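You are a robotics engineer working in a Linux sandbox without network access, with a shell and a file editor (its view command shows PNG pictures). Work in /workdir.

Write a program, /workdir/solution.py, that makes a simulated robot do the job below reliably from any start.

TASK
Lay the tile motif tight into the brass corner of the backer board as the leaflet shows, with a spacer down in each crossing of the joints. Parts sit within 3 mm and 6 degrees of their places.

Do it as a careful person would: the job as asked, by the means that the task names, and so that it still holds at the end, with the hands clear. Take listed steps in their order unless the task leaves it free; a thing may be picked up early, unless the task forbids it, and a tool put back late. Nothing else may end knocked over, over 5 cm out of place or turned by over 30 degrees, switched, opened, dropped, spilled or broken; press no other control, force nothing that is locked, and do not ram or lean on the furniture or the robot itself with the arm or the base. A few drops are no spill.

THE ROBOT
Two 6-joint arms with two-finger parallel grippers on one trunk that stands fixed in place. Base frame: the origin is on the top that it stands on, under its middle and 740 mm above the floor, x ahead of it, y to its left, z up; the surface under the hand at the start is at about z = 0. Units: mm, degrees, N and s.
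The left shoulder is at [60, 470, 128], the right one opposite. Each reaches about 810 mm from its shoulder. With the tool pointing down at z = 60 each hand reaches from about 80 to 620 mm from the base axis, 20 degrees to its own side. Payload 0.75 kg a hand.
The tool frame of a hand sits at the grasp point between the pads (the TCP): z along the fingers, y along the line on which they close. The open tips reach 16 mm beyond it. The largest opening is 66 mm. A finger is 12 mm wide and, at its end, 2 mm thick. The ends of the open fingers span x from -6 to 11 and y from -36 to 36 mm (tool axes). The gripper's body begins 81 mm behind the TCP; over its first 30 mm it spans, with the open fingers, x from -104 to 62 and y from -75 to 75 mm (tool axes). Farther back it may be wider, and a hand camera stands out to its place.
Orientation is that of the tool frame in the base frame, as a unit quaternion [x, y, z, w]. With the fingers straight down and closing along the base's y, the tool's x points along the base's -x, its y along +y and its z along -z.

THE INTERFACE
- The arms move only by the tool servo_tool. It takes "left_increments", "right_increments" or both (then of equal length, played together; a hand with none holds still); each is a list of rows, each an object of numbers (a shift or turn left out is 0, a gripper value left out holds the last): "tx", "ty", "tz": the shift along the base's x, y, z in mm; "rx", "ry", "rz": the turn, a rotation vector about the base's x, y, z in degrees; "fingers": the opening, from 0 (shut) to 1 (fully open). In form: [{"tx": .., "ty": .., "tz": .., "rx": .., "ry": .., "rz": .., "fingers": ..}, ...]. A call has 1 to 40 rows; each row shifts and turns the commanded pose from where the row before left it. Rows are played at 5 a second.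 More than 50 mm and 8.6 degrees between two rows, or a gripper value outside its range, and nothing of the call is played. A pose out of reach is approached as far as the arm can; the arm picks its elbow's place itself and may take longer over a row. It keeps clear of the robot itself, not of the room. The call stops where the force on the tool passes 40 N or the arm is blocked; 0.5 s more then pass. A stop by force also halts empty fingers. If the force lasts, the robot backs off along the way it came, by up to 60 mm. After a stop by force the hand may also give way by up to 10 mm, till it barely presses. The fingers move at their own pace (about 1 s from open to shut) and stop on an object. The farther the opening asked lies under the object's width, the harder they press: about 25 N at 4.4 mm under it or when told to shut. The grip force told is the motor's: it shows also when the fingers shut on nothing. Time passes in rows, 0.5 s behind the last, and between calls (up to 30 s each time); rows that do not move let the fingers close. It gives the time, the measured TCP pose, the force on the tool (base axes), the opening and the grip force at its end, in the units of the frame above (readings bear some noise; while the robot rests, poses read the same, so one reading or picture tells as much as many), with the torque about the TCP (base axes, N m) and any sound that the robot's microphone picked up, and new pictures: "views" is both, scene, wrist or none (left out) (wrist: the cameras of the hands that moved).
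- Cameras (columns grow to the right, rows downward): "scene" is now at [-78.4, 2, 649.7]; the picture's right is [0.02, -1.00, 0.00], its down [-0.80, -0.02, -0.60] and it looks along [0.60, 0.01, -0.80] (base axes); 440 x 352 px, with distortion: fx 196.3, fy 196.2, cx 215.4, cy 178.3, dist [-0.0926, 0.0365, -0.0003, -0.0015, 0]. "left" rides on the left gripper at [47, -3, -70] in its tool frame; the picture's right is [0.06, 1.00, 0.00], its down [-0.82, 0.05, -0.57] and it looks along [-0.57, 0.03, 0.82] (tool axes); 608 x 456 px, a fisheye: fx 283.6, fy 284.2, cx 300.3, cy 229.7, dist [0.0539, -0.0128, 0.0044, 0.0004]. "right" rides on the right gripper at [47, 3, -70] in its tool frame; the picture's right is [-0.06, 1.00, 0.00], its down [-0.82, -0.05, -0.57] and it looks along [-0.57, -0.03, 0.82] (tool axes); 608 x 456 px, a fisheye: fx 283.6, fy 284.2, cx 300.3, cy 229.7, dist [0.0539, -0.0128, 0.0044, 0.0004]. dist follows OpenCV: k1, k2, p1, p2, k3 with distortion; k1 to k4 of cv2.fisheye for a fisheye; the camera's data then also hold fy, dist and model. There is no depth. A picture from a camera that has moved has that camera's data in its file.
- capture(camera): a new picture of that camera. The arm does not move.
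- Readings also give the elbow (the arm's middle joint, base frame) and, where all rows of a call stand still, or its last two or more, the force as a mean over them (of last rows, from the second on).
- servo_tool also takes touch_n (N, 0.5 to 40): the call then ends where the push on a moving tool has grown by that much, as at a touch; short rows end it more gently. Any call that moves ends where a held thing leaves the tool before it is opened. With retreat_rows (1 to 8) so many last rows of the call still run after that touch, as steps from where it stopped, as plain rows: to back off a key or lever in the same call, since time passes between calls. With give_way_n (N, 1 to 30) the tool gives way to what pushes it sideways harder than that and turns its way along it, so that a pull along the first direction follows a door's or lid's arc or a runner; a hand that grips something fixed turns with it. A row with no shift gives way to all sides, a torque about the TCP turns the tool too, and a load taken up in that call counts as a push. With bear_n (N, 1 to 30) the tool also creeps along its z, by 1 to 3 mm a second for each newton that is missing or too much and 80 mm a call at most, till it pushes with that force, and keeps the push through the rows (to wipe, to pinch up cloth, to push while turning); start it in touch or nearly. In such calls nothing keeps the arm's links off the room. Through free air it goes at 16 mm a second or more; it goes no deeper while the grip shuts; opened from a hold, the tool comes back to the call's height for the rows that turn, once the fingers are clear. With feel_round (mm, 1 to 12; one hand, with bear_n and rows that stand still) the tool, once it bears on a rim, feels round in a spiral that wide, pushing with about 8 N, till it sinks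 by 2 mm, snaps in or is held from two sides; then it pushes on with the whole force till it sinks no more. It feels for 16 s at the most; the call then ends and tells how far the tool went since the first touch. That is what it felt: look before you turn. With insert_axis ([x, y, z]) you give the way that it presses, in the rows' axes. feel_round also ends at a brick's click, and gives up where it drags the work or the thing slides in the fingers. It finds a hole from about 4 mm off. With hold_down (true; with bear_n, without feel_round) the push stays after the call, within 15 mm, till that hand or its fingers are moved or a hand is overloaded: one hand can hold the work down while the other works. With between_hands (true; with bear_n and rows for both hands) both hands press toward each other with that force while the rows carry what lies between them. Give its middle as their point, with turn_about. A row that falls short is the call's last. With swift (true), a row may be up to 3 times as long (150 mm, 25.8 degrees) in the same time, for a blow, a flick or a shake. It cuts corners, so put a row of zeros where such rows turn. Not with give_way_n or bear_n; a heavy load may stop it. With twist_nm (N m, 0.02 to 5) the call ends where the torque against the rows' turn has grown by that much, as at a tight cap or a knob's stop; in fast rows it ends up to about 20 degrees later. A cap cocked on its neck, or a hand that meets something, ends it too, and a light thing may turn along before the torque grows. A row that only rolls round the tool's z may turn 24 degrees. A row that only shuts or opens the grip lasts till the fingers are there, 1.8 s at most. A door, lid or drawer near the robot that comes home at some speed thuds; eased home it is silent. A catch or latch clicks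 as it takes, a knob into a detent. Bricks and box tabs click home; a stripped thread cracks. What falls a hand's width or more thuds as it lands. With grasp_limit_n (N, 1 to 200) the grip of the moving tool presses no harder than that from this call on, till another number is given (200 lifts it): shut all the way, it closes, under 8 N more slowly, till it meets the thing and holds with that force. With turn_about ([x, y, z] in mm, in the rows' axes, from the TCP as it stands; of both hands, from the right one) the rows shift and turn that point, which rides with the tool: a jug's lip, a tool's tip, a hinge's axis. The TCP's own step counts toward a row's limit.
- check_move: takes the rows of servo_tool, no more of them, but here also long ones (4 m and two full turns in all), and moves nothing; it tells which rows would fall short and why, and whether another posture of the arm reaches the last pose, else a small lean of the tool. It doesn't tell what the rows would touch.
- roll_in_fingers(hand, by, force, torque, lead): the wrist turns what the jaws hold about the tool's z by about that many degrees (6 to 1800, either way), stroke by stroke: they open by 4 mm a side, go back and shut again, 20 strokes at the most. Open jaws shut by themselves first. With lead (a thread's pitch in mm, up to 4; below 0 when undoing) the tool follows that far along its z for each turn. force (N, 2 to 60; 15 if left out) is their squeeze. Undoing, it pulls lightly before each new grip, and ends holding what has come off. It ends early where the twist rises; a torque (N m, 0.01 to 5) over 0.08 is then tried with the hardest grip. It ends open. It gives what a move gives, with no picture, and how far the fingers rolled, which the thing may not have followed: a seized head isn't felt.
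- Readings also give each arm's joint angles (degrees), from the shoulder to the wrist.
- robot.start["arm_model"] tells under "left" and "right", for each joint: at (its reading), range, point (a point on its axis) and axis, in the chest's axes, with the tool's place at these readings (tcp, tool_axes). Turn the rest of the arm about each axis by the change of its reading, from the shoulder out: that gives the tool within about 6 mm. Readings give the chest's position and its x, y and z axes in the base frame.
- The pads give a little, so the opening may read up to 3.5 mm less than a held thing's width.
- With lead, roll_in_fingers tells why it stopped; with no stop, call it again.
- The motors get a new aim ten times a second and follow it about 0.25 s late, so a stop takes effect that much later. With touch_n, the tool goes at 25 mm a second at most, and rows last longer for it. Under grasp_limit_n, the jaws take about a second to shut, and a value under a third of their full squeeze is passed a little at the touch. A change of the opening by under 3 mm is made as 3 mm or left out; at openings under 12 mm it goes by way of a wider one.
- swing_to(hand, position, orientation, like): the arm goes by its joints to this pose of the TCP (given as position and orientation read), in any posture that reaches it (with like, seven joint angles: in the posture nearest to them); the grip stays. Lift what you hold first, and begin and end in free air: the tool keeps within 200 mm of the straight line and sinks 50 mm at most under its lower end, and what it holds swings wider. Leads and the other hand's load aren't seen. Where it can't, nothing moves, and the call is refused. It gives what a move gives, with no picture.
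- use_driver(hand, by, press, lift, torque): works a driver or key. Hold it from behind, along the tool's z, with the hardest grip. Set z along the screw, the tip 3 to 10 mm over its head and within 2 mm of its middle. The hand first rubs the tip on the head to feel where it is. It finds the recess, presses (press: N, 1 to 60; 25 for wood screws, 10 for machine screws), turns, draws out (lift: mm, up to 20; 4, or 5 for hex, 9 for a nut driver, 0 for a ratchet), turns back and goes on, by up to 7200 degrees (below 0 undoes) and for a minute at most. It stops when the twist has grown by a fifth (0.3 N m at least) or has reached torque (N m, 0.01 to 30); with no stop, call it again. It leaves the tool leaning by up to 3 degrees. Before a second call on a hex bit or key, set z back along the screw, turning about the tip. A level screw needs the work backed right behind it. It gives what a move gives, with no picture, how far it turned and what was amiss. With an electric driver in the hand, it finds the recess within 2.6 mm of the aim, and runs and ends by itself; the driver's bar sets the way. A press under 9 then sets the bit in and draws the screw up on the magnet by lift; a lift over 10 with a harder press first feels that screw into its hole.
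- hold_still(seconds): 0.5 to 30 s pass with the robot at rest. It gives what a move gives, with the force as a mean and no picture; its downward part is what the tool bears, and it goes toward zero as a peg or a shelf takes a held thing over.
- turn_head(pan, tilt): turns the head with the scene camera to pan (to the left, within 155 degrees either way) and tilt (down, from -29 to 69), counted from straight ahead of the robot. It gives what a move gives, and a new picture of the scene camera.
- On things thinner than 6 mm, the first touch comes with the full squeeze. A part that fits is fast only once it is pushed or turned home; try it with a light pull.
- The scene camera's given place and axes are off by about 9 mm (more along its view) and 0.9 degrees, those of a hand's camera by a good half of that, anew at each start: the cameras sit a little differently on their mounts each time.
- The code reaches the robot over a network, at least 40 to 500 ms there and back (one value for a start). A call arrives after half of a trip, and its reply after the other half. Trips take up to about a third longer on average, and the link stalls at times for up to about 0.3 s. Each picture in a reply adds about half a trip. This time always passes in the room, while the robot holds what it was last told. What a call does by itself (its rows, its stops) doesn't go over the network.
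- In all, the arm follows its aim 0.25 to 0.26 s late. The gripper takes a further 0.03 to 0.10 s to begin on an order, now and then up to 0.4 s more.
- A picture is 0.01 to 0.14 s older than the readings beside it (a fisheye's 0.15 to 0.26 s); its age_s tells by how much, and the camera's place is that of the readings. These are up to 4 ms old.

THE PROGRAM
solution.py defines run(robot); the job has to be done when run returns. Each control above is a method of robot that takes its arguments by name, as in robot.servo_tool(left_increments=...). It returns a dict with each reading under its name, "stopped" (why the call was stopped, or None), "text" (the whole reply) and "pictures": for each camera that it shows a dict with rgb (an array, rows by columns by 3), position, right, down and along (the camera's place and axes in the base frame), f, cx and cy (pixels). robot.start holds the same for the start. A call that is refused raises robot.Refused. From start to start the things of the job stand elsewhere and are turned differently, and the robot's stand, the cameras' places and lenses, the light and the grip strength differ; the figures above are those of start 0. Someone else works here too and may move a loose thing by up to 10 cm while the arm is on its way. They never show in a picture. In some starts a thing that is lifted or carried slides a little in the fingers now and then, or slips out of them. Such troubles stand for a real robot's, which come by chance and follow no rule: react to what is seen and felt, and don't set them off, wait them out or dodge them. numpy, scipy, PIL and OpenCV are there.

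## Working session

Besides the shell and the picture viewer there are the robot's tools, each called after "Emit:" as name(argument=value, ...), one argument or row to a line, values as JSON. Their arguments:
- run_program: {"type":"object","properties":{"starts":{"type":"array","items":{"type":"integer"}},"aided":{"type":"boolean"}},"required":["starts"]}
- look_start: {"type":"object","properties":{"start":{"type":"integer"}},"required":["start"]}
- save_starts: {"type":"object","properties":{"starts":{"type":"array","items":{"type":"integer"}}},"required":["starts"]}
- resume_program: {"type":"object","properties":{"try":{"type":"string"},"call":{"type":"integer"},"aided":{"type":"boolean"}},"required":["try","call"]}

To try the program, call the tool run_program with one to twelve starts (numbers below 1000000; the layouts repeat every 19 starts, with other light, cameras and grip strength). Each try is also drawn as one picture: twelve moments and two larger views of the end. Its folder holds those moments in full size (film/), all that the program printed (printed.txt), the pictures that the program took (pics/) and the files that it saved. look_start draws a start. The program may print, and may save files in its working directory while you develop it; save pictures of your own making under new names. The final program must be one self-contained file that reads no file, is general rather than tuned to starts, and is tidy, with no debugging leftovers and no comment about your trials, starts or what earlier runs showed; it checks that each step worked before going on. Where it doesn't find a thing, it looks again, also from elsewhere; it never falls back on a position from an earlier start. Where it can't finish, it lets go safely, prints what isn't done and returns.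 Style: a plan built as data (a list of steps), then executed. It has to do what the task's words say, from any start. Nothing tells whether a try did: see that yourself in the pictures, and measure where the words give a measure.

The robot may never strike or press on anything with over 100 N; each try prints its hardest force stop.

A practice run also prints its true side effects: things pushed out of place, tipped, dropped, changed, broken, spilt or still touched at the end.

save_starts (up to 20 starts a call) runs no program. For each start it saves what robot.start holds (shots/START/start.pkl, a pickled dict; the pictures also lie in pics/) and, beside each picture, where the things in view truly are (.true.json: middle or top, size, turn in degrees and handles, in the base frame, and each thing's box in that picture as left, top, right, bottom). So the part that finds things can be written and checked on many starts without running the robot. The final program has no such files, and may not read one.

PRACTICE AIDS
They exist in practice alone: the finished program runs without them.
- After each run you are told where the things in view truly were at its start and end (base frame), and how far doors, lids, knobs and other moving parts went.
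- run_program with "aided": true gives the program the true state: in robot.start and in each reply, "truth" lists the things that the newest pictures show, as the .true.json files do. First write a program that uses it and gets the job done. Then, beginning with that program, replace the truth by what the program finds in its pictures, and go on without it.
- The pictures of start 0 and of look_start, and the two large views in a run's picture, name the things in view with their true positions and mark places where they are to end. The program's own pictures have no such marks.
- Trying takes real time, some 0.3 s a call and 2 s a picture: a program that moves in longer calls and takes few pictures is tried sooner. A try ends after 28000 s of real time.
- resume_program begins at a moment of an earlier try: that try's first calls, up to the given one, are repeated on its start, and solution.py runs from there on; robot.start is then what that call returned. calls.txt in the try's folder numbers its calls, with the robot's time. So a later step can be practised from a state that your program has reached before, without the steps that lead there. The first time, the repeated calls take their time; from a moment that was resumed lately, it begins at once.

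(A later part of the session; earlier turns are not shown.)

```bash
cd /workdir; cat src/b_*.py
```

```text
# ---------------------------------------------------------------------------------- pictures

TABLE_RGB = np.array([115.0, 130.0, 100.0])


def above(x, level, soft):
    return np.clip((x - level) / (2 * soft) + 0.5, 0, 1)


def below(x, level, soft):
    return 1 - above(x, level, soft)


# How well a colour fits each class, from r = log(R/G), b = log(B/G) and the brightness l,
# in a picture that is balanced on the green of the table.
COLOURS = {
    "blue": lambda r, b, l: above(b - r, 0.26, 0.08) * above(b, 0.1, 0.06) * above(r, -0.6, 0.1),
    "teal": lambda r, b, l: below(r, -0.36, 0.1) * below(b, 0.1, 0.08) * above(b - r, 0.1, 0.1),
    "yellow": lambda r, b, l: below(b, -0.68, 0.12) * below(r, 0.5, 0.08) * above(r, 0.03, 0.05)
    * below(b + 1.3 * r, -0.3, 0.12),
    "orange": lambda r, b, l: np.maximum(
        above(r + 0.35 * b, 0.2, 0.06) * below(b + 0.3 * r, 0.02, 0.06),
        above(r, 0.09, 0.03) * above(r + b, 0.04, 0.02) * below(b, 0.03, 0.03) * above(l, 0.75, 0.1)),
    "table": lambda r, b, l: below(r, 0.5, 0.08) * above(r, -0.35, 0.08) * below(b, -0.15, 0.05),
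    "wood": lambda r, b, l: above(r, 0.09, 0.03) * below(r, 0.48, 0.08) * below(b, -0.22, 0.05)
    * above(b + 1.3 * r, -0.35, 0.12),
    "clay": lambda r, b, l: above(r + 0.5 * b, 0.045, 0.02) * below(r, 0.34, 0.04) * below(b, -0.17, 0.04)
    * above(l, 0.3, 0.08),
    "grey": lambda r, b, l: neutral(r, b) * above(l, 0.55, 0.15) * below(l, 1.75, 0.2),
    "white": lambda r, b, l: neutral(r, b) * (0.6 * above(l, 0.8, 0.15) + 0.4 * above(l, 1.4, 0.2)),
    "dark": lambda r, b, l: below(np.hypot(r - 0.03, b + 0.04), 0.2, 0.08) * below(l, 0.85, 0.2),
}
# These may mirror a window, and then show only as pale faces beside dark joints.
GLAZES = ("blue", "teal", "yellow")


def neutral(r, b):
    return below(np.abs(r - 0.04), 0.09, 0.04) * below(np.abs(b + 0.07), 0.16, 0.05)


def colour_fit(name, rgb):
    c = np.log(rgb + 8)
    return COLOURS[name](c[..., 0] - c[..., 1], c[..., 2] - c[..., 1], rgb[..., 1] / TABLE_RGB[1])


class View:
    """A picture with its lens, its camera's pose and what the robot itself hides in it."""

    def __init__(self, picture, gain=None):
        self.focal = np.array([picture["f"], picture["fy"]])
        self.middle = np.array([picture["cx"], picture["cy"]])
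        self.dist = np.asarray(picture["dist"], float)
        self.fisheye = picture["model"] == "fisheye"
        axes = np.array([picture["right"], picture["down"], picture["along"]], float).T
        self.pose = pose(picture["position"], Rotation.from_matrix(axes).as_matrix())
        raw = np.asarray(picture["rgb"], np.float32)[..., :3]
        self.gain = self.balance(raw, gain)
        self.rgb = (raw * self.gain).astype(np.float32)
        # Where the sensor is at its limit, warm colours are redder than they show.
        warm = below(self.rgb[..., 2] / (self.rgb[..., 1] + 1), 0.63, 0.05)
        self.rgb[..., 0] *= 1 + 0.2 * above(raw[..., 0], 250, 4) * warm
        self.glare = above(raw.min(-1), 235, 10)
        self.hidden = np.zeros(raw.shape[:2], np.float32)
        if self.fisheye:
            self.hidden[:] = 1
            cv2.circle(self.hidden, tuple(int(v) for v in self.middle), 312, 0, -1)
        self.maps = {}

    @staticmethod
    def balance(raw, earlier):
        c = raw[::3, ::3].reshape(-1, 3) + 1
        r, b = np.log(c[:, 0] / c[:, 1]), np.log(c[:, 2] / c[:, 1])
        table = c[(r < -0.04) & (r > -0.3) & (b < -0.14) & (b > -0.5) & (c[:, 1] > 45)]
        if earlier is not None and len(table) < 3000:
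            return earlier
        if len(table) < 30:
            return np.ones(3)
        hue = np.median(table / table[:, 1:2], axis=0)
        return TABLE_RGB / (hue * np.percentile(table[:, 1], 60))

    def colour(self, name, blur=1):
        """How well each pixel fits a colour class."""
        if (name, blur) not in self.maps:
            self.maps[name, blur] = (colour_fit(name, self.rgb).astype(np.float32) if blur == 1
                                     else cv2.blur(self.colour(name), (blur, blur)))
        return self.maps[name, blur]

    def pixels(self, p):
        """Pixels of points given in the camera's frame."""
        k = self.dist
        if self.fisheye:
            radius = np.hypot(p[..., 0], p[..., 1]) + 1e-9
            angle = np.arctan2(radius, p[..., 2])
            s = angle * angle
            bent = angle * (1 + s * (k[0] + s * (k[1] + s * (k[2] + s * k[3]))))
            return p[..., :2] * (bent / radius)[..., None] * self.focal + self.middle
        depth = np.maximum(p[..., 2], 1.0)
        x, y = np.clip(p[..., 0] / depth, -3, 3), np.clip(p[..., 1] / depth, -3, 3)
        s = x * x + y * y
        g = 1 + s * (k[0] + s * (k[1] + s * k[4]))
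        bent = np.stack([x * g + 2 * k[2] * x * y + k[3] * (s + 2 * x * x),
                         y * g + k[2] * (s + 2 * y * y) + 2 * k[3] * x * y], -1)
        return bent * self.focal + self.middle

    @property
    def eye(self):
        return self.pose[:3, 3]

    def scale_at(self, point):
        """Pixels to the millimetre at a point."""
        return self.focal[0] / np.linalg.norm(point - self.eye)

    def project(self, points):
        return self.pixels(apply(inv(self.pose), points))

    def rays(self, pixels):
        """Unit directions of pixels in the base frame."""
        d = (np.asarray(pixels, float).reshape(-1, 2) - self.middle) / self.focal
        if self.fisheye:
            k, bent = self.dist, np.linalg.norm(d, axis=1) + 1e-9
            angle = bent
            for _ in range(8):
                s = angle * angle
                angle = bent / (1 + s * (k[0] + s * (k[1] + s * (k[2] + s * k[3]))))
            local = np.c_[d * (np.sin(angle) / bent)[:, None], np.cos(angle)]
        else:
            local = np.c_[d, np.ones(len(d))]
            for _ in range(12):
                local[:, :2] += d - (self.pixels(local) - self.middle) / self.focal
        return unit(local) @ self.pose[:3, :3].T

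    def on_plane(self, pixels, height):
        rays = self.rays(pixels)
        reach = (height - self.pose[2, 3]) / np.minimum(rays[:, 2], -0.02)
        return self.pose[:3, 3] + rays * reach[:, None]

    @staticmethod
    def sample(image, pixels, outside=0.0):
        uv = np.asarray(pixels, np.float32)
        if not uv.size:
            return np.zeros(uv.shape[:-1] + image.shape[2:])
        rows = uv.reshape(-1, uv.shape[-2], 2)
        out = cv2.remap(image, rows[..., 0], rows[..., 1], cv2.INTER_LINEAR,
                        borderMode=cv2.BORDER_CONSTANT, borderValue=(outside,) * 3)
        return out.reshape(uv.shape[:-1] + image.shape[2:])

    def shows(self, pixels):
        return self.sample(self.hidden, pixels, 1.0) < 0.05

    def hide(self, points, margin=2):
        """Masks the convex hull of points."""
        hull = cv2.convexHull(np.clip(self.project(points), -999, 1999).astype(np.float32))
        hull = hull.round().astype(np.int32)
        cv2.fillConvexPoly(self.hidden, hull, 1)
        cv2.polylines(self.hidden, [hull], True, 1, 2 * margin + 1)


# ---------------------------------------------------------------------------------- edge fits

class Body:
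    """A rigid thing, which may ride on a parent.

    doubt is the covariance of its shift and turn in the parent's axes, before a fit and after.
    """

    boxes = ()
    fringe = 0.0

    def __init__(self, frame, parent=None):
        self.parent = parent
        self.pose = frame
        self.doubt = self.doubt_after = np.zeros((6, 6))
        self.seen = self.expected = self.match = 0
        self.sides = {}

    @property
    def pose(self):
        return self.local if self.parent is None else self.parent.pose @ self.local

    @pose.setter
    def pose(self, frame):
        self.local = frame if self.parent is None else inv(self.parent.pose) @ frame

    @property
    def position(self):
        return self.pose[:3, 3]

    @property
    def share(self):
        """The part of its expected edges that the last fit found."""
        return self.seen / max(self.expected, 1)

    def ride_on(self, parent):
        frame = self.pose
        self.parent = parent
        self.pose = frame

    def lines(self, eye):
        """The edges seen from the eye: (from, to, inward direction, colour within, name)."""
        return []

    def samples(self, view):
        """Own points along the edges, their pixels, outward normals, colours and edge names."""
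        frame = self.pose
        a, b, within, colours, names = map(np.array, zip(*self.lines(apply(inv(frame), view.eye))))
        ends = view.project(apply(frame, [a, (a + b) / 2, b]))
        length = np.linalg.norm(np.diff(ends, axis=0), axis=2).sum(0)
        counts = np.clip(length / 4, 3, 45).astype(int)
        margins = np.minimum(0.3, 3 / np.maximum(length, 1))
        along = np.concatenate([np.linspace(m, 1 - m, n) for m, n in zip(margins, counts)])
        line = np.repeat(np.arange(len(a)), counts)
        points = a[line] + along[:, None] * (b - a)[line]
        uv, ahead, inside = view.project(
            apply(frame, [points, points + 0.1 * unit(b - a)[line], points + 0.1 * within[line]]))
        normal = unit(ahead - uv)[:, ::-1] * (1, -1)
        normal *= -np.sign((normal * (inside - uv)).sum(1))[:, None]
        return points, uv, normal, colours[line], names[line]

    def play(self, view, points, found, normal):
        """By how many pixels the edges that were found may fairly miss their samples."""
        return np.zeros(len(points))

    def distance(self, points):
        local = apply(inv(self.pose), points)
        return np.min([box_distance(local, *box) for box in self.boxes], axis=0)

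    def hides(self, eye, points):
        to_local = inv(self.pose)
        eye, points = apply(to_local, eye), apply(to_local, points)
        return np.any([box_hides(eye, points, *box) for box in self.boxes], axis=0)


def rectangle(half_x, half_y):
    return [(-half_x, -half_y), (half_x, -half_y), (half_x, half_y), (-half_x, half_y)]


def outline(eye, corners, top, foot, colours, grazing=0.0):
    """Silhouette lines of an upright prism whose corners run anticlockwise.

    The foot of a face that is seen at a slope under grazing is left out.
    """
    lines = []
    colours = [colours] * len(corners) if isinstance(colours, str) else colours
    for i, (a, b) in enumerate(zip(corners, corners[1:] + corners[:1])):
        inward = unit([a[1] - b[1], b[0] - a[0], 0])
        outside = (a - eye[:2]) @ inward[:2]
        if not 0 < outside < grazing * (eye[2] - foot):
            z = foot if outside > 0 else top
            lines.append(((*a, z), (*b, z), inward, colours[i], str(i)))
    return lines


def edge_samples(view, body, others=()):
    """The samples of a body's edges that nothing hides."""
    samples = body.samples(view)
    points, uv, normal = samples[:3]
    keep = view.shows(uv + 2 * normal) & view.shows(uv - 2 * normal)
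    lifted = apply(body.pose, points) + UP * 0.7
    for other in others:
        if other is not body:
            keep &= ~other.hides(view.eye, lifted)
    return [values[keep] for values in samples]


def match_edges(view, uv, normal, colours, window):
    """Looks along each normal for the border of the colour within. Gives offsets and weights."""
    if not len(uv):
        return np.zeros(0), np.zeros(0)
    pad = 4
    offsets = np.arange(-window - pad, window + pad + 1)
    at = uv[:, None] + offsets[None, :, None] * normal[:, None]
    side = np.c_[normal[:, 1], -normal[:, 0]][:, None] * 1.2
    rgb = sum(view.sample(view.rgb, at + k * side) for k in (-1, 0, 1)) / 3
    count = 2 * window + 1

    def part(values, k):
        return values[:, pad + k:pad + k + count]

    inner, outer = (part(rgb, -2) + part(rgb, -3)) / 2, (part(rgb, 2) + part(rgb, 3)) / 2
    change = np.linalg.norm(np.log(inner + 15) - np.log(outer + 15), axis=-1)
    way = unit(inner - outer)
    slope = [((part(rgb, k - 1) - part(rgb, k + 1)) * way).sum(-1) for k in (-1, 0, 1)]
    score = above(change, 0.22, 0.14) * ((slope[1] >= slope[0]) & (slope[1] > slope[2]))
    score *= np.clip(slope[1] / (np.linalg.norm(inner - outer, axis=-1) + 1e-6), 0, 0.7) / 0.7
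    free = view.shows(at)
    score *= part(free, -2) & part(free, 2)
    for name in set(colours):
        rows = colours == name
        alike = colour_fit(name, outer[rows])
        brighter = inner[rows][..., 1] > outer[rows][..., 1]
        if name == "white":
            alike = np.where(brighter, 0.3 * alike, 1.0)
        elif name in ("wood", "grey"):
            alike = np.where(inner[rows][..., 1] > 1.25 * outer[rows][..., 1], 0.3 * alike, alike)
        elif name == "dark":
            alike = np.where(brighter, alike, 0.3 * alike)
        suits = colour_fit(name, inner[rows]) * (1 - 0.9 * alike)
        if name in GLAZES:
            pale = inner[rows].min(-1)
            suits = np.maximum(suits, above(pale, 95, 10) * below(outer[rows].max(-1), 0.5 * pale, 10))
        score[rows] *= suits
    best = (score * np.exp(-0.5 * (offsets[pad:-pad] / (window + 0.5)) ** 2)).argmax(1)
    rows = np.arange(len(uv))
    before, peak, after = (s[rows, best] for s in slope)
    fine = np.clip(0.5 * (before - after) / np.minimum(before - 2 * peak + after, -1e-6), -1, 1)
    return best - window + fine, above(score[rows, best], 0.25, 0.15)


def fit(view, bodies, windows, blockers=(), prior=None, pivot=None, guess=()):
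    """Moves the bodies, and with a prior also the camera, onto the picture's edges.

    prior is the covariance of the camera's step about the pivot and of the first bodies' steps,
    and guess what these begin as. Gives all the steps and their covariance.
    """
    pivot = view.eye.copy() if pivot is None else pivot
    doubt = block_diag(np.zeros((6, 6)), *(body.doubt for body in bodies))
    if prior is not None:
        doubt[:len(prior), :len(prior)] = prior
    belief = np.linalg.inv(doubt + 1e-8 * np.eye(len(doubt)))
    first, first_camera = [b.local for b in bodies], view.pose
    state = np.r_[guess, np.zeros(len(doubt) - len(guess))].reshape(-1, 6)

    def take_steps():
        view.pose = pose(pivot) @ from_twist(state[0]) @ pose(-pivot) @ first_camera
        for moved, frame, step in zip(bodies, first, state[1:]):
            moved.local = stepped(frame, step)

    take_steps()
    for window in windows:
        matches = []
        for body in bodies:
            points, uv, normal, colours, names = edge_samples(view, body, [*bodies, *blockers])
            reach = max(window, int(body.fringe * view.scale_at(body.position)))
            offset, weight = match_edges(view, uv, normal, colours, reach)
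            found = uv + offset[:, None] * normal
            play = body.play(view, points, found, normal)
            matches.append((points, found, normal, weight, play, names, names[:, None] == names))
        for scale in np.maximum(window * np.array([1.0, 0.6, 0.35, 0.2]), 0.6):
            stiffness, pull = belief.copy(), -belief @ state.ravel()
            for body, (points, found, normal, weight, play, names, alike) in zip(bodies, matches):
                world = apply(body.pose, points)
                local = apply(inv(view.pose), world)
                uv = view.pixels(local)
                miss = ((found - uv) * normal).sum(1)
                slope = ((view.pixels(local + 0.01 * np.eye(3)[:, None]) - uv) * normal).sum(2).T
                slope = slope @ view.pose[:3, :3].T / 0.01
                rows = np.zeros((len(points),) + state.shape)
                rows[:, 0] = -np.c_[slope, np.cross(world - pivot - state[0, :3], slope) * RAD]
                mover = body
                while mover in bodies:
                    axes = np.eye(3) if mover.parent is None else mover.parent.pose[:3, :3]
                    turn = np.cross(world - mover.position, slope) * RAD
                    rows[:, 1 + bodies.index(mover)] = np.c_[slope @ axes, turn @ axes]
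                    mover = mover.parent
                rows = rows.reshape(len(points), state.size)
                w = weight / (1 + (miss / (scale + play)) ** 2) ** 2
                w /= 0.3 + (0.03 + 0.3 * play ** 2) * (alike @ w) + 0.1 * scale ** 2
                stiffness += rows.T @ (rows * w[:, None])
                pull += rows.T @ (miss * w)
                good = (weight > 0.3) & (np.abs(miss) < 1.2 + play)
                body.seen, body.expected = int(good.sum()), len(points)
                body.sides = {name: int(good[names == name].sum()) for name in set(names)}
            state += np.linalg.solve(stiffness, pull).reshape(state.shape)
            take_steps()
    covariance = np.linalg.inv(stiffness)
    for i, body in enumerate(bodies, 1):
        body.doubt_after = covariance[6 * i:6 * i + 6, 6 * i:6 * i + 6]
    return state.ravel(), covariance


def contrast(view, at, normal, colours, reach):
    """How much better each sample's colour fits within its edge than outside, and if it shows."""
    inner, outer = at - normal * reach, at + normal * reach
    gain = np.zeros(at.shape[:-1])
    for name in set(colours):
        rows, image = colours == name, view.colour(name, int(reach) | 1)
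        gain[:, rows] = view.sample(image, inner[:, rows]) - view.sample(image, outer[:, rows])
    shown = view.shows(inner) & view.shows(outer)
    return gain * shown, shown


def gathered(view, bodies, blockers, count):
    """About so many samples of the bodies' edges: base-frame points, normals and colours."""
    samples = [edge_samples(view, body, [*bodies, *blockers]) for body in bodies]
    points = np.vstack([apply(body.pose, own[0]) for body, own in zip(bodies, samples)])
    some = slice(None, None, max(len(points) // count, 1))
    return [points[some]] + [np.concatenate([own[k] for own in samples])[some] for k in (2, 3)]


def search(view, bodies, frames, span, step, blockers=()):
    """Tries the first body, with its riders, at these poses, each shifted level by up to span.

    Gives the best pose near each of them, the best first.
    """
    first, found = bodies[0].local, []
    steps = np.arange(-round(span / step), round(span / step) + 1) * step
    shifts = grid(steps, steps, [0.0])
    for frame in frames:
        bodies[0].pose = frame
        points, normal, colours = gathered(view, bodies, blockers, 40 * len(bodies))
        score = np.zeros(1)
        if len(points) >= 8:
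            reach = max(step * view.scale_at(frame[:3, 3]), 1.5)
            gain, shown = contrast(view, view.project(points + shifts[:, None]), normal, colours, reach)
            score = gain.sum(1) / (shown.sum(1) + 10)
        found.append((score.max(), shifted(frame, shifts[score.argmax()])))
    bodies[0].local = first
    return [frame for _, frame in sorted(found, key=lambda pair: -pair[0])]


def align(view, bodies, prior, pivot):
    """Draws steps of the camera about the pivot, and gives those that suit the picture best."""
    points, normal, colours = gathered(view, bodies, (), 150)
    chance, belief = np.random.default_rng(0), np.linalg.inv(prior)
    best = np.zeros((1, 6))
    for spread, reach in ((1.2, 12), (0.5, 7), (0.25, 4), (0.12, 3)):
        steps = chance.multivariate_normal(np.zeros(6), prior * spread ** 2, 1500)
        steps += best[np.arange(len(steps)) % len(best)]
        rots = Rotation.from_rotvec(steps[:, 3:] * RAD).as_matrix()
        at = view.project((points - pivot - steps[:, None, :3]) @ rots + pivot)
        score = contrast(view, at, normal, colours, reach)[0].sum(1) - ((steps @ belief) * steps).sum(1) / 2
        best = steps[np.argsort(-score)[:10]]
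    return best[0]
```

```bash
cd /workdir; cat src/d_*.py
```

```text
# ---------------------------------------------------------------------------------- the arms

JOINTS = [0, 1, 3, 4, 5, 6]
UPPER_ARM_BEND = 11.31
STRAIGHTEST_ELBOW, STRAIGHTEST_WRIST = 36.0, 12.0
OVERREACH = np.array([5, 5, 16, 5, 6, 5])


class Trouble(Exception):
    """A step did not work out."""


class Linkage:
    """The geometry of one arm, in closed form."""

    def __init__(self, start, side):
        model = start["arm_model"][side]
        points = np.array(model["point"], float)
        self.sign = 1 if side == "right" else -1
        self.shoulder = points[1] + start["chest position"]
        self.lengths = np.linalg.norm(np.diff([*points[[1, 3, 5]], model["tcp"]], axis=0), axis=1)
        self.limits = np.array(model["range"], float)[JOINTS] + (7, -7)
        self.limits[[2, 4], 0] = STRAIGHTEST_ELBOW, STRAIGHTEST_WRIST

    def chain(self, q):
        """The tool's pose, and each joint's axis and a point on it."""
        s, (upper, fore, hand) = self.sign, self.lengths
        waist = rot_z(s * q[0])
        elbow = self.shoulder + waist @ rot_y(q[1] + UPPER_ARM_BEND)[:, 2] * upper
        forearm = waist @ rot_y(q[1] + q[2])
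        wrist = elbow + forearm[:, 2] * fore
        rolled = forearm @ rot_z(s * q[3])
        tool = rolled @ rot_y(q[4]) @ rot_z(s * q[5])
        axes = [s * UP, waist[:, 1], waist[:, 1], s * forearm[:, 2], rolled[:, 1], s * tool[:, 2]]
        return (pose(wrist + tool[:, 2] * hand, tool), np.array(axes),
                np.array([self.shoulder, self.shoulder, elbow, wrist, wrist, wrist]))

    def tool(self, q):
        return self.chain(q)[0]

    def jacobian(self, q):
        tool, axes, points = self.chain(q)
        return np.c_[np.cross(axes, tool[:3, 3] - points) * RAD, axes].T

    def loads(self, q):
        """The weight that each joint bears, about 1 at the most."""
        tool, axes, points = self.chain(q)
        shoulder, _, elbow, wrist = points[:4]
        middles = np.array([shoulder + elbow, elbow + wrist, 1.3 * wrist + 0.7 * tool[:3, 3]]) / 2
        borne = np.array([[0, 0, 0], [1, 0.9, 1], [0, 0.9, 1], [0, 0, 1], [0, 0, 1], [0, 0, 0]])
        lever = borne @ middles - borne.sum(1)[:, None] * points
        return (np.cross(lever, -UP) * axes).sum(1) / (1, 1000, 500, 70, 70, 1)

    def solve(self, frame):
        """The elbow-up joint angles for a pose, with the arm straight if it is too far."""
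        s, (upper, fore, hand) = self.sign, self.lengths
        w = frame[:3, 3] - frame[:3, 2] * hand - self.shoulder
        span = np.clip(np.linalg.norm(w), 50, upper + fore - 0.01)
        bearing = np.arctan2(w[1], w[0]) / RAD
        lift = np.arccos((upper ** 2 + span ** 2 - fore ** 2) / (2 * upper * span))
        q1 = (np.arctan2(np.hypot(w[0], w[1]), w[2]) - lift) / RAD - UPPER_ARM_BEND
        inner = np.arccos((upper ** 2 + fore ** 2 - span ** 2) / (2 * upper * fore)) / RAD
        q2 = 180 - inner + UPPER_ARM_BEND
        m = (rot_z(bearing) @ rot_y(q1 + q2)).T @ frame[:3, :3]
        return np.array([s * bearing, q1, q2, s * np.arctan2(m[1, 2], m[0, 2]) / RAD,
                         np.arccos(np.clip(m[2, 2], -1, 1)) / RAD,
                         s * np.arctan2(m[2, 1], -m[2, 0]) / RAD])

    def room(self, q):
        """How far each joint is from the end of its useful range."""
        return np.minimum(q - self.limits[:, 0], self.limits[:, 1] - q)

    def base_room(self, q):
        """How much nearer the hand may come to the foot of its own arm."""
        far = np.linalg.norm(apply(self.tool(q), WHOLE_HAND) - self.shoulder * (1, 1, 0.04), axis=1)
        return min(far[:len(HAND_POINTS)].min() - 111, far[len(HAND_POINTS):].min() - 129)


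class Servo:
    """Learns how far the joints come to rest from their aim, by friction and by their load."""

    def __init__(self, linkage):
        self.linkage = linkage
        # Shift and turn from the motors' aim to the command; friction; its growth; sag.
        self.terms = np.r_[0, 0, -8.3, 0.9 * linkage.sign, 0.75, 0,
                           0.12, 0.45, 0.27, 0.12, 0.2, 0.17, 0.9, 0.2, -1.5, -0.5, -0.3, -0.1]
        self.doubt = np.diag(np.r_[1, 1, 1.5, [0.15] * 3, 0.05, 0.15, 0.08, 0.05, 0.06, 0.06,
                                   0.2, 0.1, 0.2, 0.2, 0.3, 0.2] ** 2)

    def rows(self, q, ways):
        load = self.linkage.loads(q)
        return np.c_[np.diag(ways), np.diag(ways * np.abs(load))[:, 1:3], np.diag(load)[:, 1:5]]

    def lag(self, q, ways):
        return self.rows(q, ways) @ self.terms[6:]

    def command(self, aim):
        return shifted(self.linkage.tool(aim), self.terms[:3]) @ pose(rot=rot_of(self.terms[3:6]))

    def aim(self, command):
        return self.linkage.solve(shifted(command, -self.terms[:3]) @ pose(rot=rot_of(-self.terms[3:6])))

    def learn(self, command, q, ways):
        """Takes in where the joints that have just slid, in these ways, came to rest."""
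        slid, aim = ways != 0, self.aim(command)
        back = np.linalg.inv(self.linkage.jacobian(aim))
        rows = np.c_[back[:, :3], back[:, 3:] @ command[:3, :3], self.rows(q, ways)][slid]
        miss = (aim - q - self.lag(q, ways))[slid]
        spread = rows @ self.doubt @ rows.T + np.diag(0.2 ** 2 + miss ** 2 / 4)
        gain = self.doubt @ rows.T @ np.linalg.inv(spread)
        self.terms = self.terms + gain @ miss
        self.doubt = self.doubt - gain @ rows @ self.doubt


class Arm:
    """One arm. Its poses are true ones: the readings, corrected by what its camera has shown."""

    LEVERS = np.array([9.0, 8.0, 6.0, 3.5, 3.5, 0.6])
    FULL_OPENING = 66.0

    def __init__(self, robot, side):
        self.robot, self.side = robot, side
        self.linkage = Linkage(robot.start, side)
        self.servo = Servo(self.linkage)
        self.offsets = np.zeros(12)
        self.rest_error = (np.eye(4), np.zeros(6))
        self.extra_lag = np.zeros((3, 6))
        self.ways = np.zeros(6, int)
        self.held = self.gain = None
        self.held_width = self.push_error = 0.0
        self.parked, self.setbacks = False, []
        self.take(robot.start)
        self.command = self.reading
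        self.camera = inv(self.reading) @ View(self.picture).pose

    def take(self, reply):
        """Takes in a reply's readings."""
        def value(name):
            return np.array(reply[f"{self.side}_{name}"], float)

        self.reading = pose(value("position"), Rotation.from_quat(value("orientation")).as_matrix())
        q, noise = value("joint angles")[JOINTS], np.repeat((0.1, 0.12), 3)
        rows = self.linkage.jacobian(q) / noise[:, None]
        miss = step_between(self.linkage.tool(q), self.reading) / noise
        self.q = q + np.linalg.solve(rows.T @ rows + np.eye(6) / 0.035 ** 2, rows.T @ miss)
        self.opening, self.grip_force = float(value("opening")), float(value("grip_force"))
        self.lift_force = value("wrist_force")[2]
        self.picture = (reply.get("pictures") or {}).get(self.side)
        self.pose = stepped(self.model(), self.error_near(self.model()))

    def bend(self, q):
        """How far the joints truly lie from their readings."""
        sag = np.zeros(6)
        sag[[1, 2, 4]] = self.offsets[9:]
        return self.offsets[:6] + sag * self.linkage.loads(q)

    def model(self, q=None):
        q = self.q if q is None else q
        return shifted(self.linkage.tool(q + self.bend(q)), self.offsets[6:9])

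    def model_rows(self):
        """How the tool's pose changes with each offset."""
        rows = self.linkage.jacobian(self.q + self.bend(self.q))
        return np.c_[rows, np.eye(6)[:, :3], (rows * self.linkage.loads(self.q))[:, [1, 2, 4]]]

    def error_near(self, frame):
        """What the last picture left unexplained, as far as it still holds at a pose."""
        where, error = self.rest_error
        return error * np.exp(-np.sum((step_between(where, frame) / np.repeat((90, 40), 3)) ** 2))

    def saw_itself_at(self, frame):
        self.rest_error = (frame, step_between(self.model(), frame))
        self.pose = frame

    def joints_for(self, frame):
        frame = shifted(stepped(frame, -self.error_near(frame)), -self.offsets[6:9])
        q = self.linkage.solve(frame)
        return q - self.bend(q - self.offsets[:6])

    def strain(self, frame):
        """What a pose costs: infinite out of range, more near its ends or where work went wrong."""
        q = self.joints_for(frame)
        room = np.r_[self.linkage.room(q), self.linkage.base_room(q) if q[2] > 125 else np.inf]
        if room.min() < 0:
            return np.inf
        again = sum(np.exp(-np.sum(((q - other) / (6, 12, 14, 20, 18, 40)) ** 2)) for other in self.setbacks)
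        return np.sum(np.clip(1 - room / (10, 10, 25, 20, 15, 15, 20), 0, 1) ** 2) + (q[3] / 120) ** 2 + 1.5 * again

    def play(self, aims, opening=None, rest=2, look=False):
        """Sends the motors through these aims."""
        commands = [self.command] + [self.servo.command(aim) for aim in aims]
        steps = []
        for step in map(step_between, commands, commands[1:]):
            parts = int(np.linalg.norm(step[3:]) / 20) + 1
            steps += [step / parts] * parts
        steps += [np.zeros(6)] * rest
        self.command, self.parked = commands[-1], False
        for first in range(0, len(steps), 40):
            self.send(steps[first:first + 40], opening, look and first + 40 >= len(steps))

    def send(self, steps, opening, look):
        rows = [dict(zip(("tx", "ty", "tz", "rx", "ry", "rz"), map(float, step))) for step in steps]
        if opening is not None:
            rows[0]["fingers"] = float(np.clip(opening / self.FULL_OPENING, 0, 1))
        call = {f"{self.side}_increments": rows}
        if np.any(np.linalg.norm(np.reshape(steps, (-1, 2, 3)), axis=2) > (49, 8.4)):
            call["swift"] = True
        if look:
            call["views"] = "wrist"
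        reply = self.robot.servo_tool(**call)
        self.take(reply)
        if reply["stopped"] or "out of reach" in reply["text"]:
            self.command = self.reading
            self.servo.doubt[:6, :6] += np.diag(np.repeat((6.0, 1.0), 3) ** 2)
            raise Trouble(f"the {self.side} arm stopped short: {reply['stopped'] or 'out of reach'}")

    def drive(self, path, **options):
        """Takes the joints along a path, with the aims leading by what friction and load need."""
        if np.any(self.linkage.room(path[-1]) < np.minimum(self.linkage.room(self.q) - 2, -OVERREACH)):
            raise Trouble(f"a pose is out of the {self.side} arm's range")
        start, aim, aims, at = self.q, self.servo.aim(self.command), [], self.q
        self.extra_lag *= np.exp(-np.sum((path[-1] - start) ** 2) / 30 ** 2)
        driven = np.zeros(6, bool)
        for q in path:
            moves = np.abs(q - at) * self.LEVERS > 0.15
            self.ways = np.where(moves, np.sign(q - at), self.ways).astype(int)
            driven |= moves
            at = np.where(moves, q, at)
            lead = q + self.servo.lag(q, self.ways) + self.extra_lag[self.ways, range(6)]
            if not driven[1]:
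                aim[1] = (q + self.servo.lag(q, 0.4 * self.ways))[1]
            aims.append(np.where(driven, lead, aim))
        self.play(aims, **options)
        if self.lift_force < 7:
            slid = (self.q - start) * self.ways > 1.0
            self.servo.learn(self.command, self.q, self.ways * slid)
            lag = self.servo.aim(self.command) - self.q - self.servo.lag(self.q, self.ways)
            change = 0.35 * driven * (lag - self.extra_lag[self.ways, range(6)])
            self.extra_lag[self.ways, range(6)] += change
            self.extra_lag[-self.ways, range(6)] += 0.4 * change

    def path(self, frames, step):
        """The joint angles that take the tool in straight lines through these poses."""
        path, last = [], self.q
        for frame in frames:
            goal = self.joints_for(frame)
            a, b = self.linkage.tool(last)[:3, 3], self.linkage.tool(goal)[:3, 3]
            count = int(max(np.linalg.norm(b - a) / step, np.abs(goal - last).max() * 2.5 / step)) + 1
            for share in np.arange(1, count + 1) / count:
                q = last + share * (goal - last)
                for _ in range(2):
                    rows, miss = self.linkage.jacobian(q)[:3, :3], a + share * (b - a) - self.linkage.tool(q)[:3, 3]
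                    q[:3] += np.linalg.solve(rows.T @ rows + 0.2 * np.eye(3), rows.T @ miss)
                path.append(q)
            path[-1] = last = goal
        return path

    def move(self, *frames, step=12.0, **options):
        self.drive(self.path(frames, step), **options)

    def nudge(self, frame, point=TIP, slack=1.5, step=5.0, **options):
        """A short move that brings one point of the tool exactly to its place at a pose.

        It spares the shoulder, whose friction is high, where that turns the tool by under slack.
        """
        lever = self.pose[:3, :3] @ point
        rows = self.linkage.jacobian(self.q + self.bend(self.q))
        rows[:3] += np.cross(rows[3:].T * RAD, lever).T
        miss = np.r_[apply(frame, point) - apply(self.pose, point), step_between(self.pose, frame)[3:]]
        if np.linalg.norm(miss[3:]) > 8:
            self.move(frame, step=step, **options)
            return
        weights = np.array([10, 10, 10, 1, 1, 3.0])
        change = np.linalg.solve(rows, miss)
        others = [0, 2, 3, 4, 5]
        spared = np.zeros(6)
        spared[others] = np.linalg.lstsq(rows[:, others] * weights[:, None], miss * weights, None)[0]
        if np.linalg.norm((rows @ spared - miss)[3:]) < slack:
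            change = spared
        count = int(max(np.linalg.norm(miss[:3]) / step, np.abs(change).max() / 5)) + 1
        self.drive([self.q + change * k / count for k in range(1, count + 1)], **options)

    def miss(self, frame, point=TIP):
        return apply(frame, point) - apply(self.pose, point)

    def settle(self, frame, level, upright, point=TIP, tries=7):
        """Nudges till a point of the tool is within these tolerances. Tells whether it is."""
        for left in range(tries, -1, -1):
            miss = self.miss(frame, point)
            if np.hypot(miss[0], miss[1]) < level and abs(miss[2]) < upright:
                return True
            if left:
                self.nudge(frame, point)
        return False

    def set_fingers(self, opening, look=False):
        self.play([], opening=opening, rest=2, look=look)

    def grips(self, width):
        return self.grip_force > 5 and -5 < self.opening - width < 2.5

    def points(self, opening=None):
        """Points on the fingers and on what they hold, in the tool frame."""
        points = finger_points(self.opening if opening is None else opening)
        return np.vstack([points, apply(self.held.local, self.held.hull)]) if self.held else points
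```

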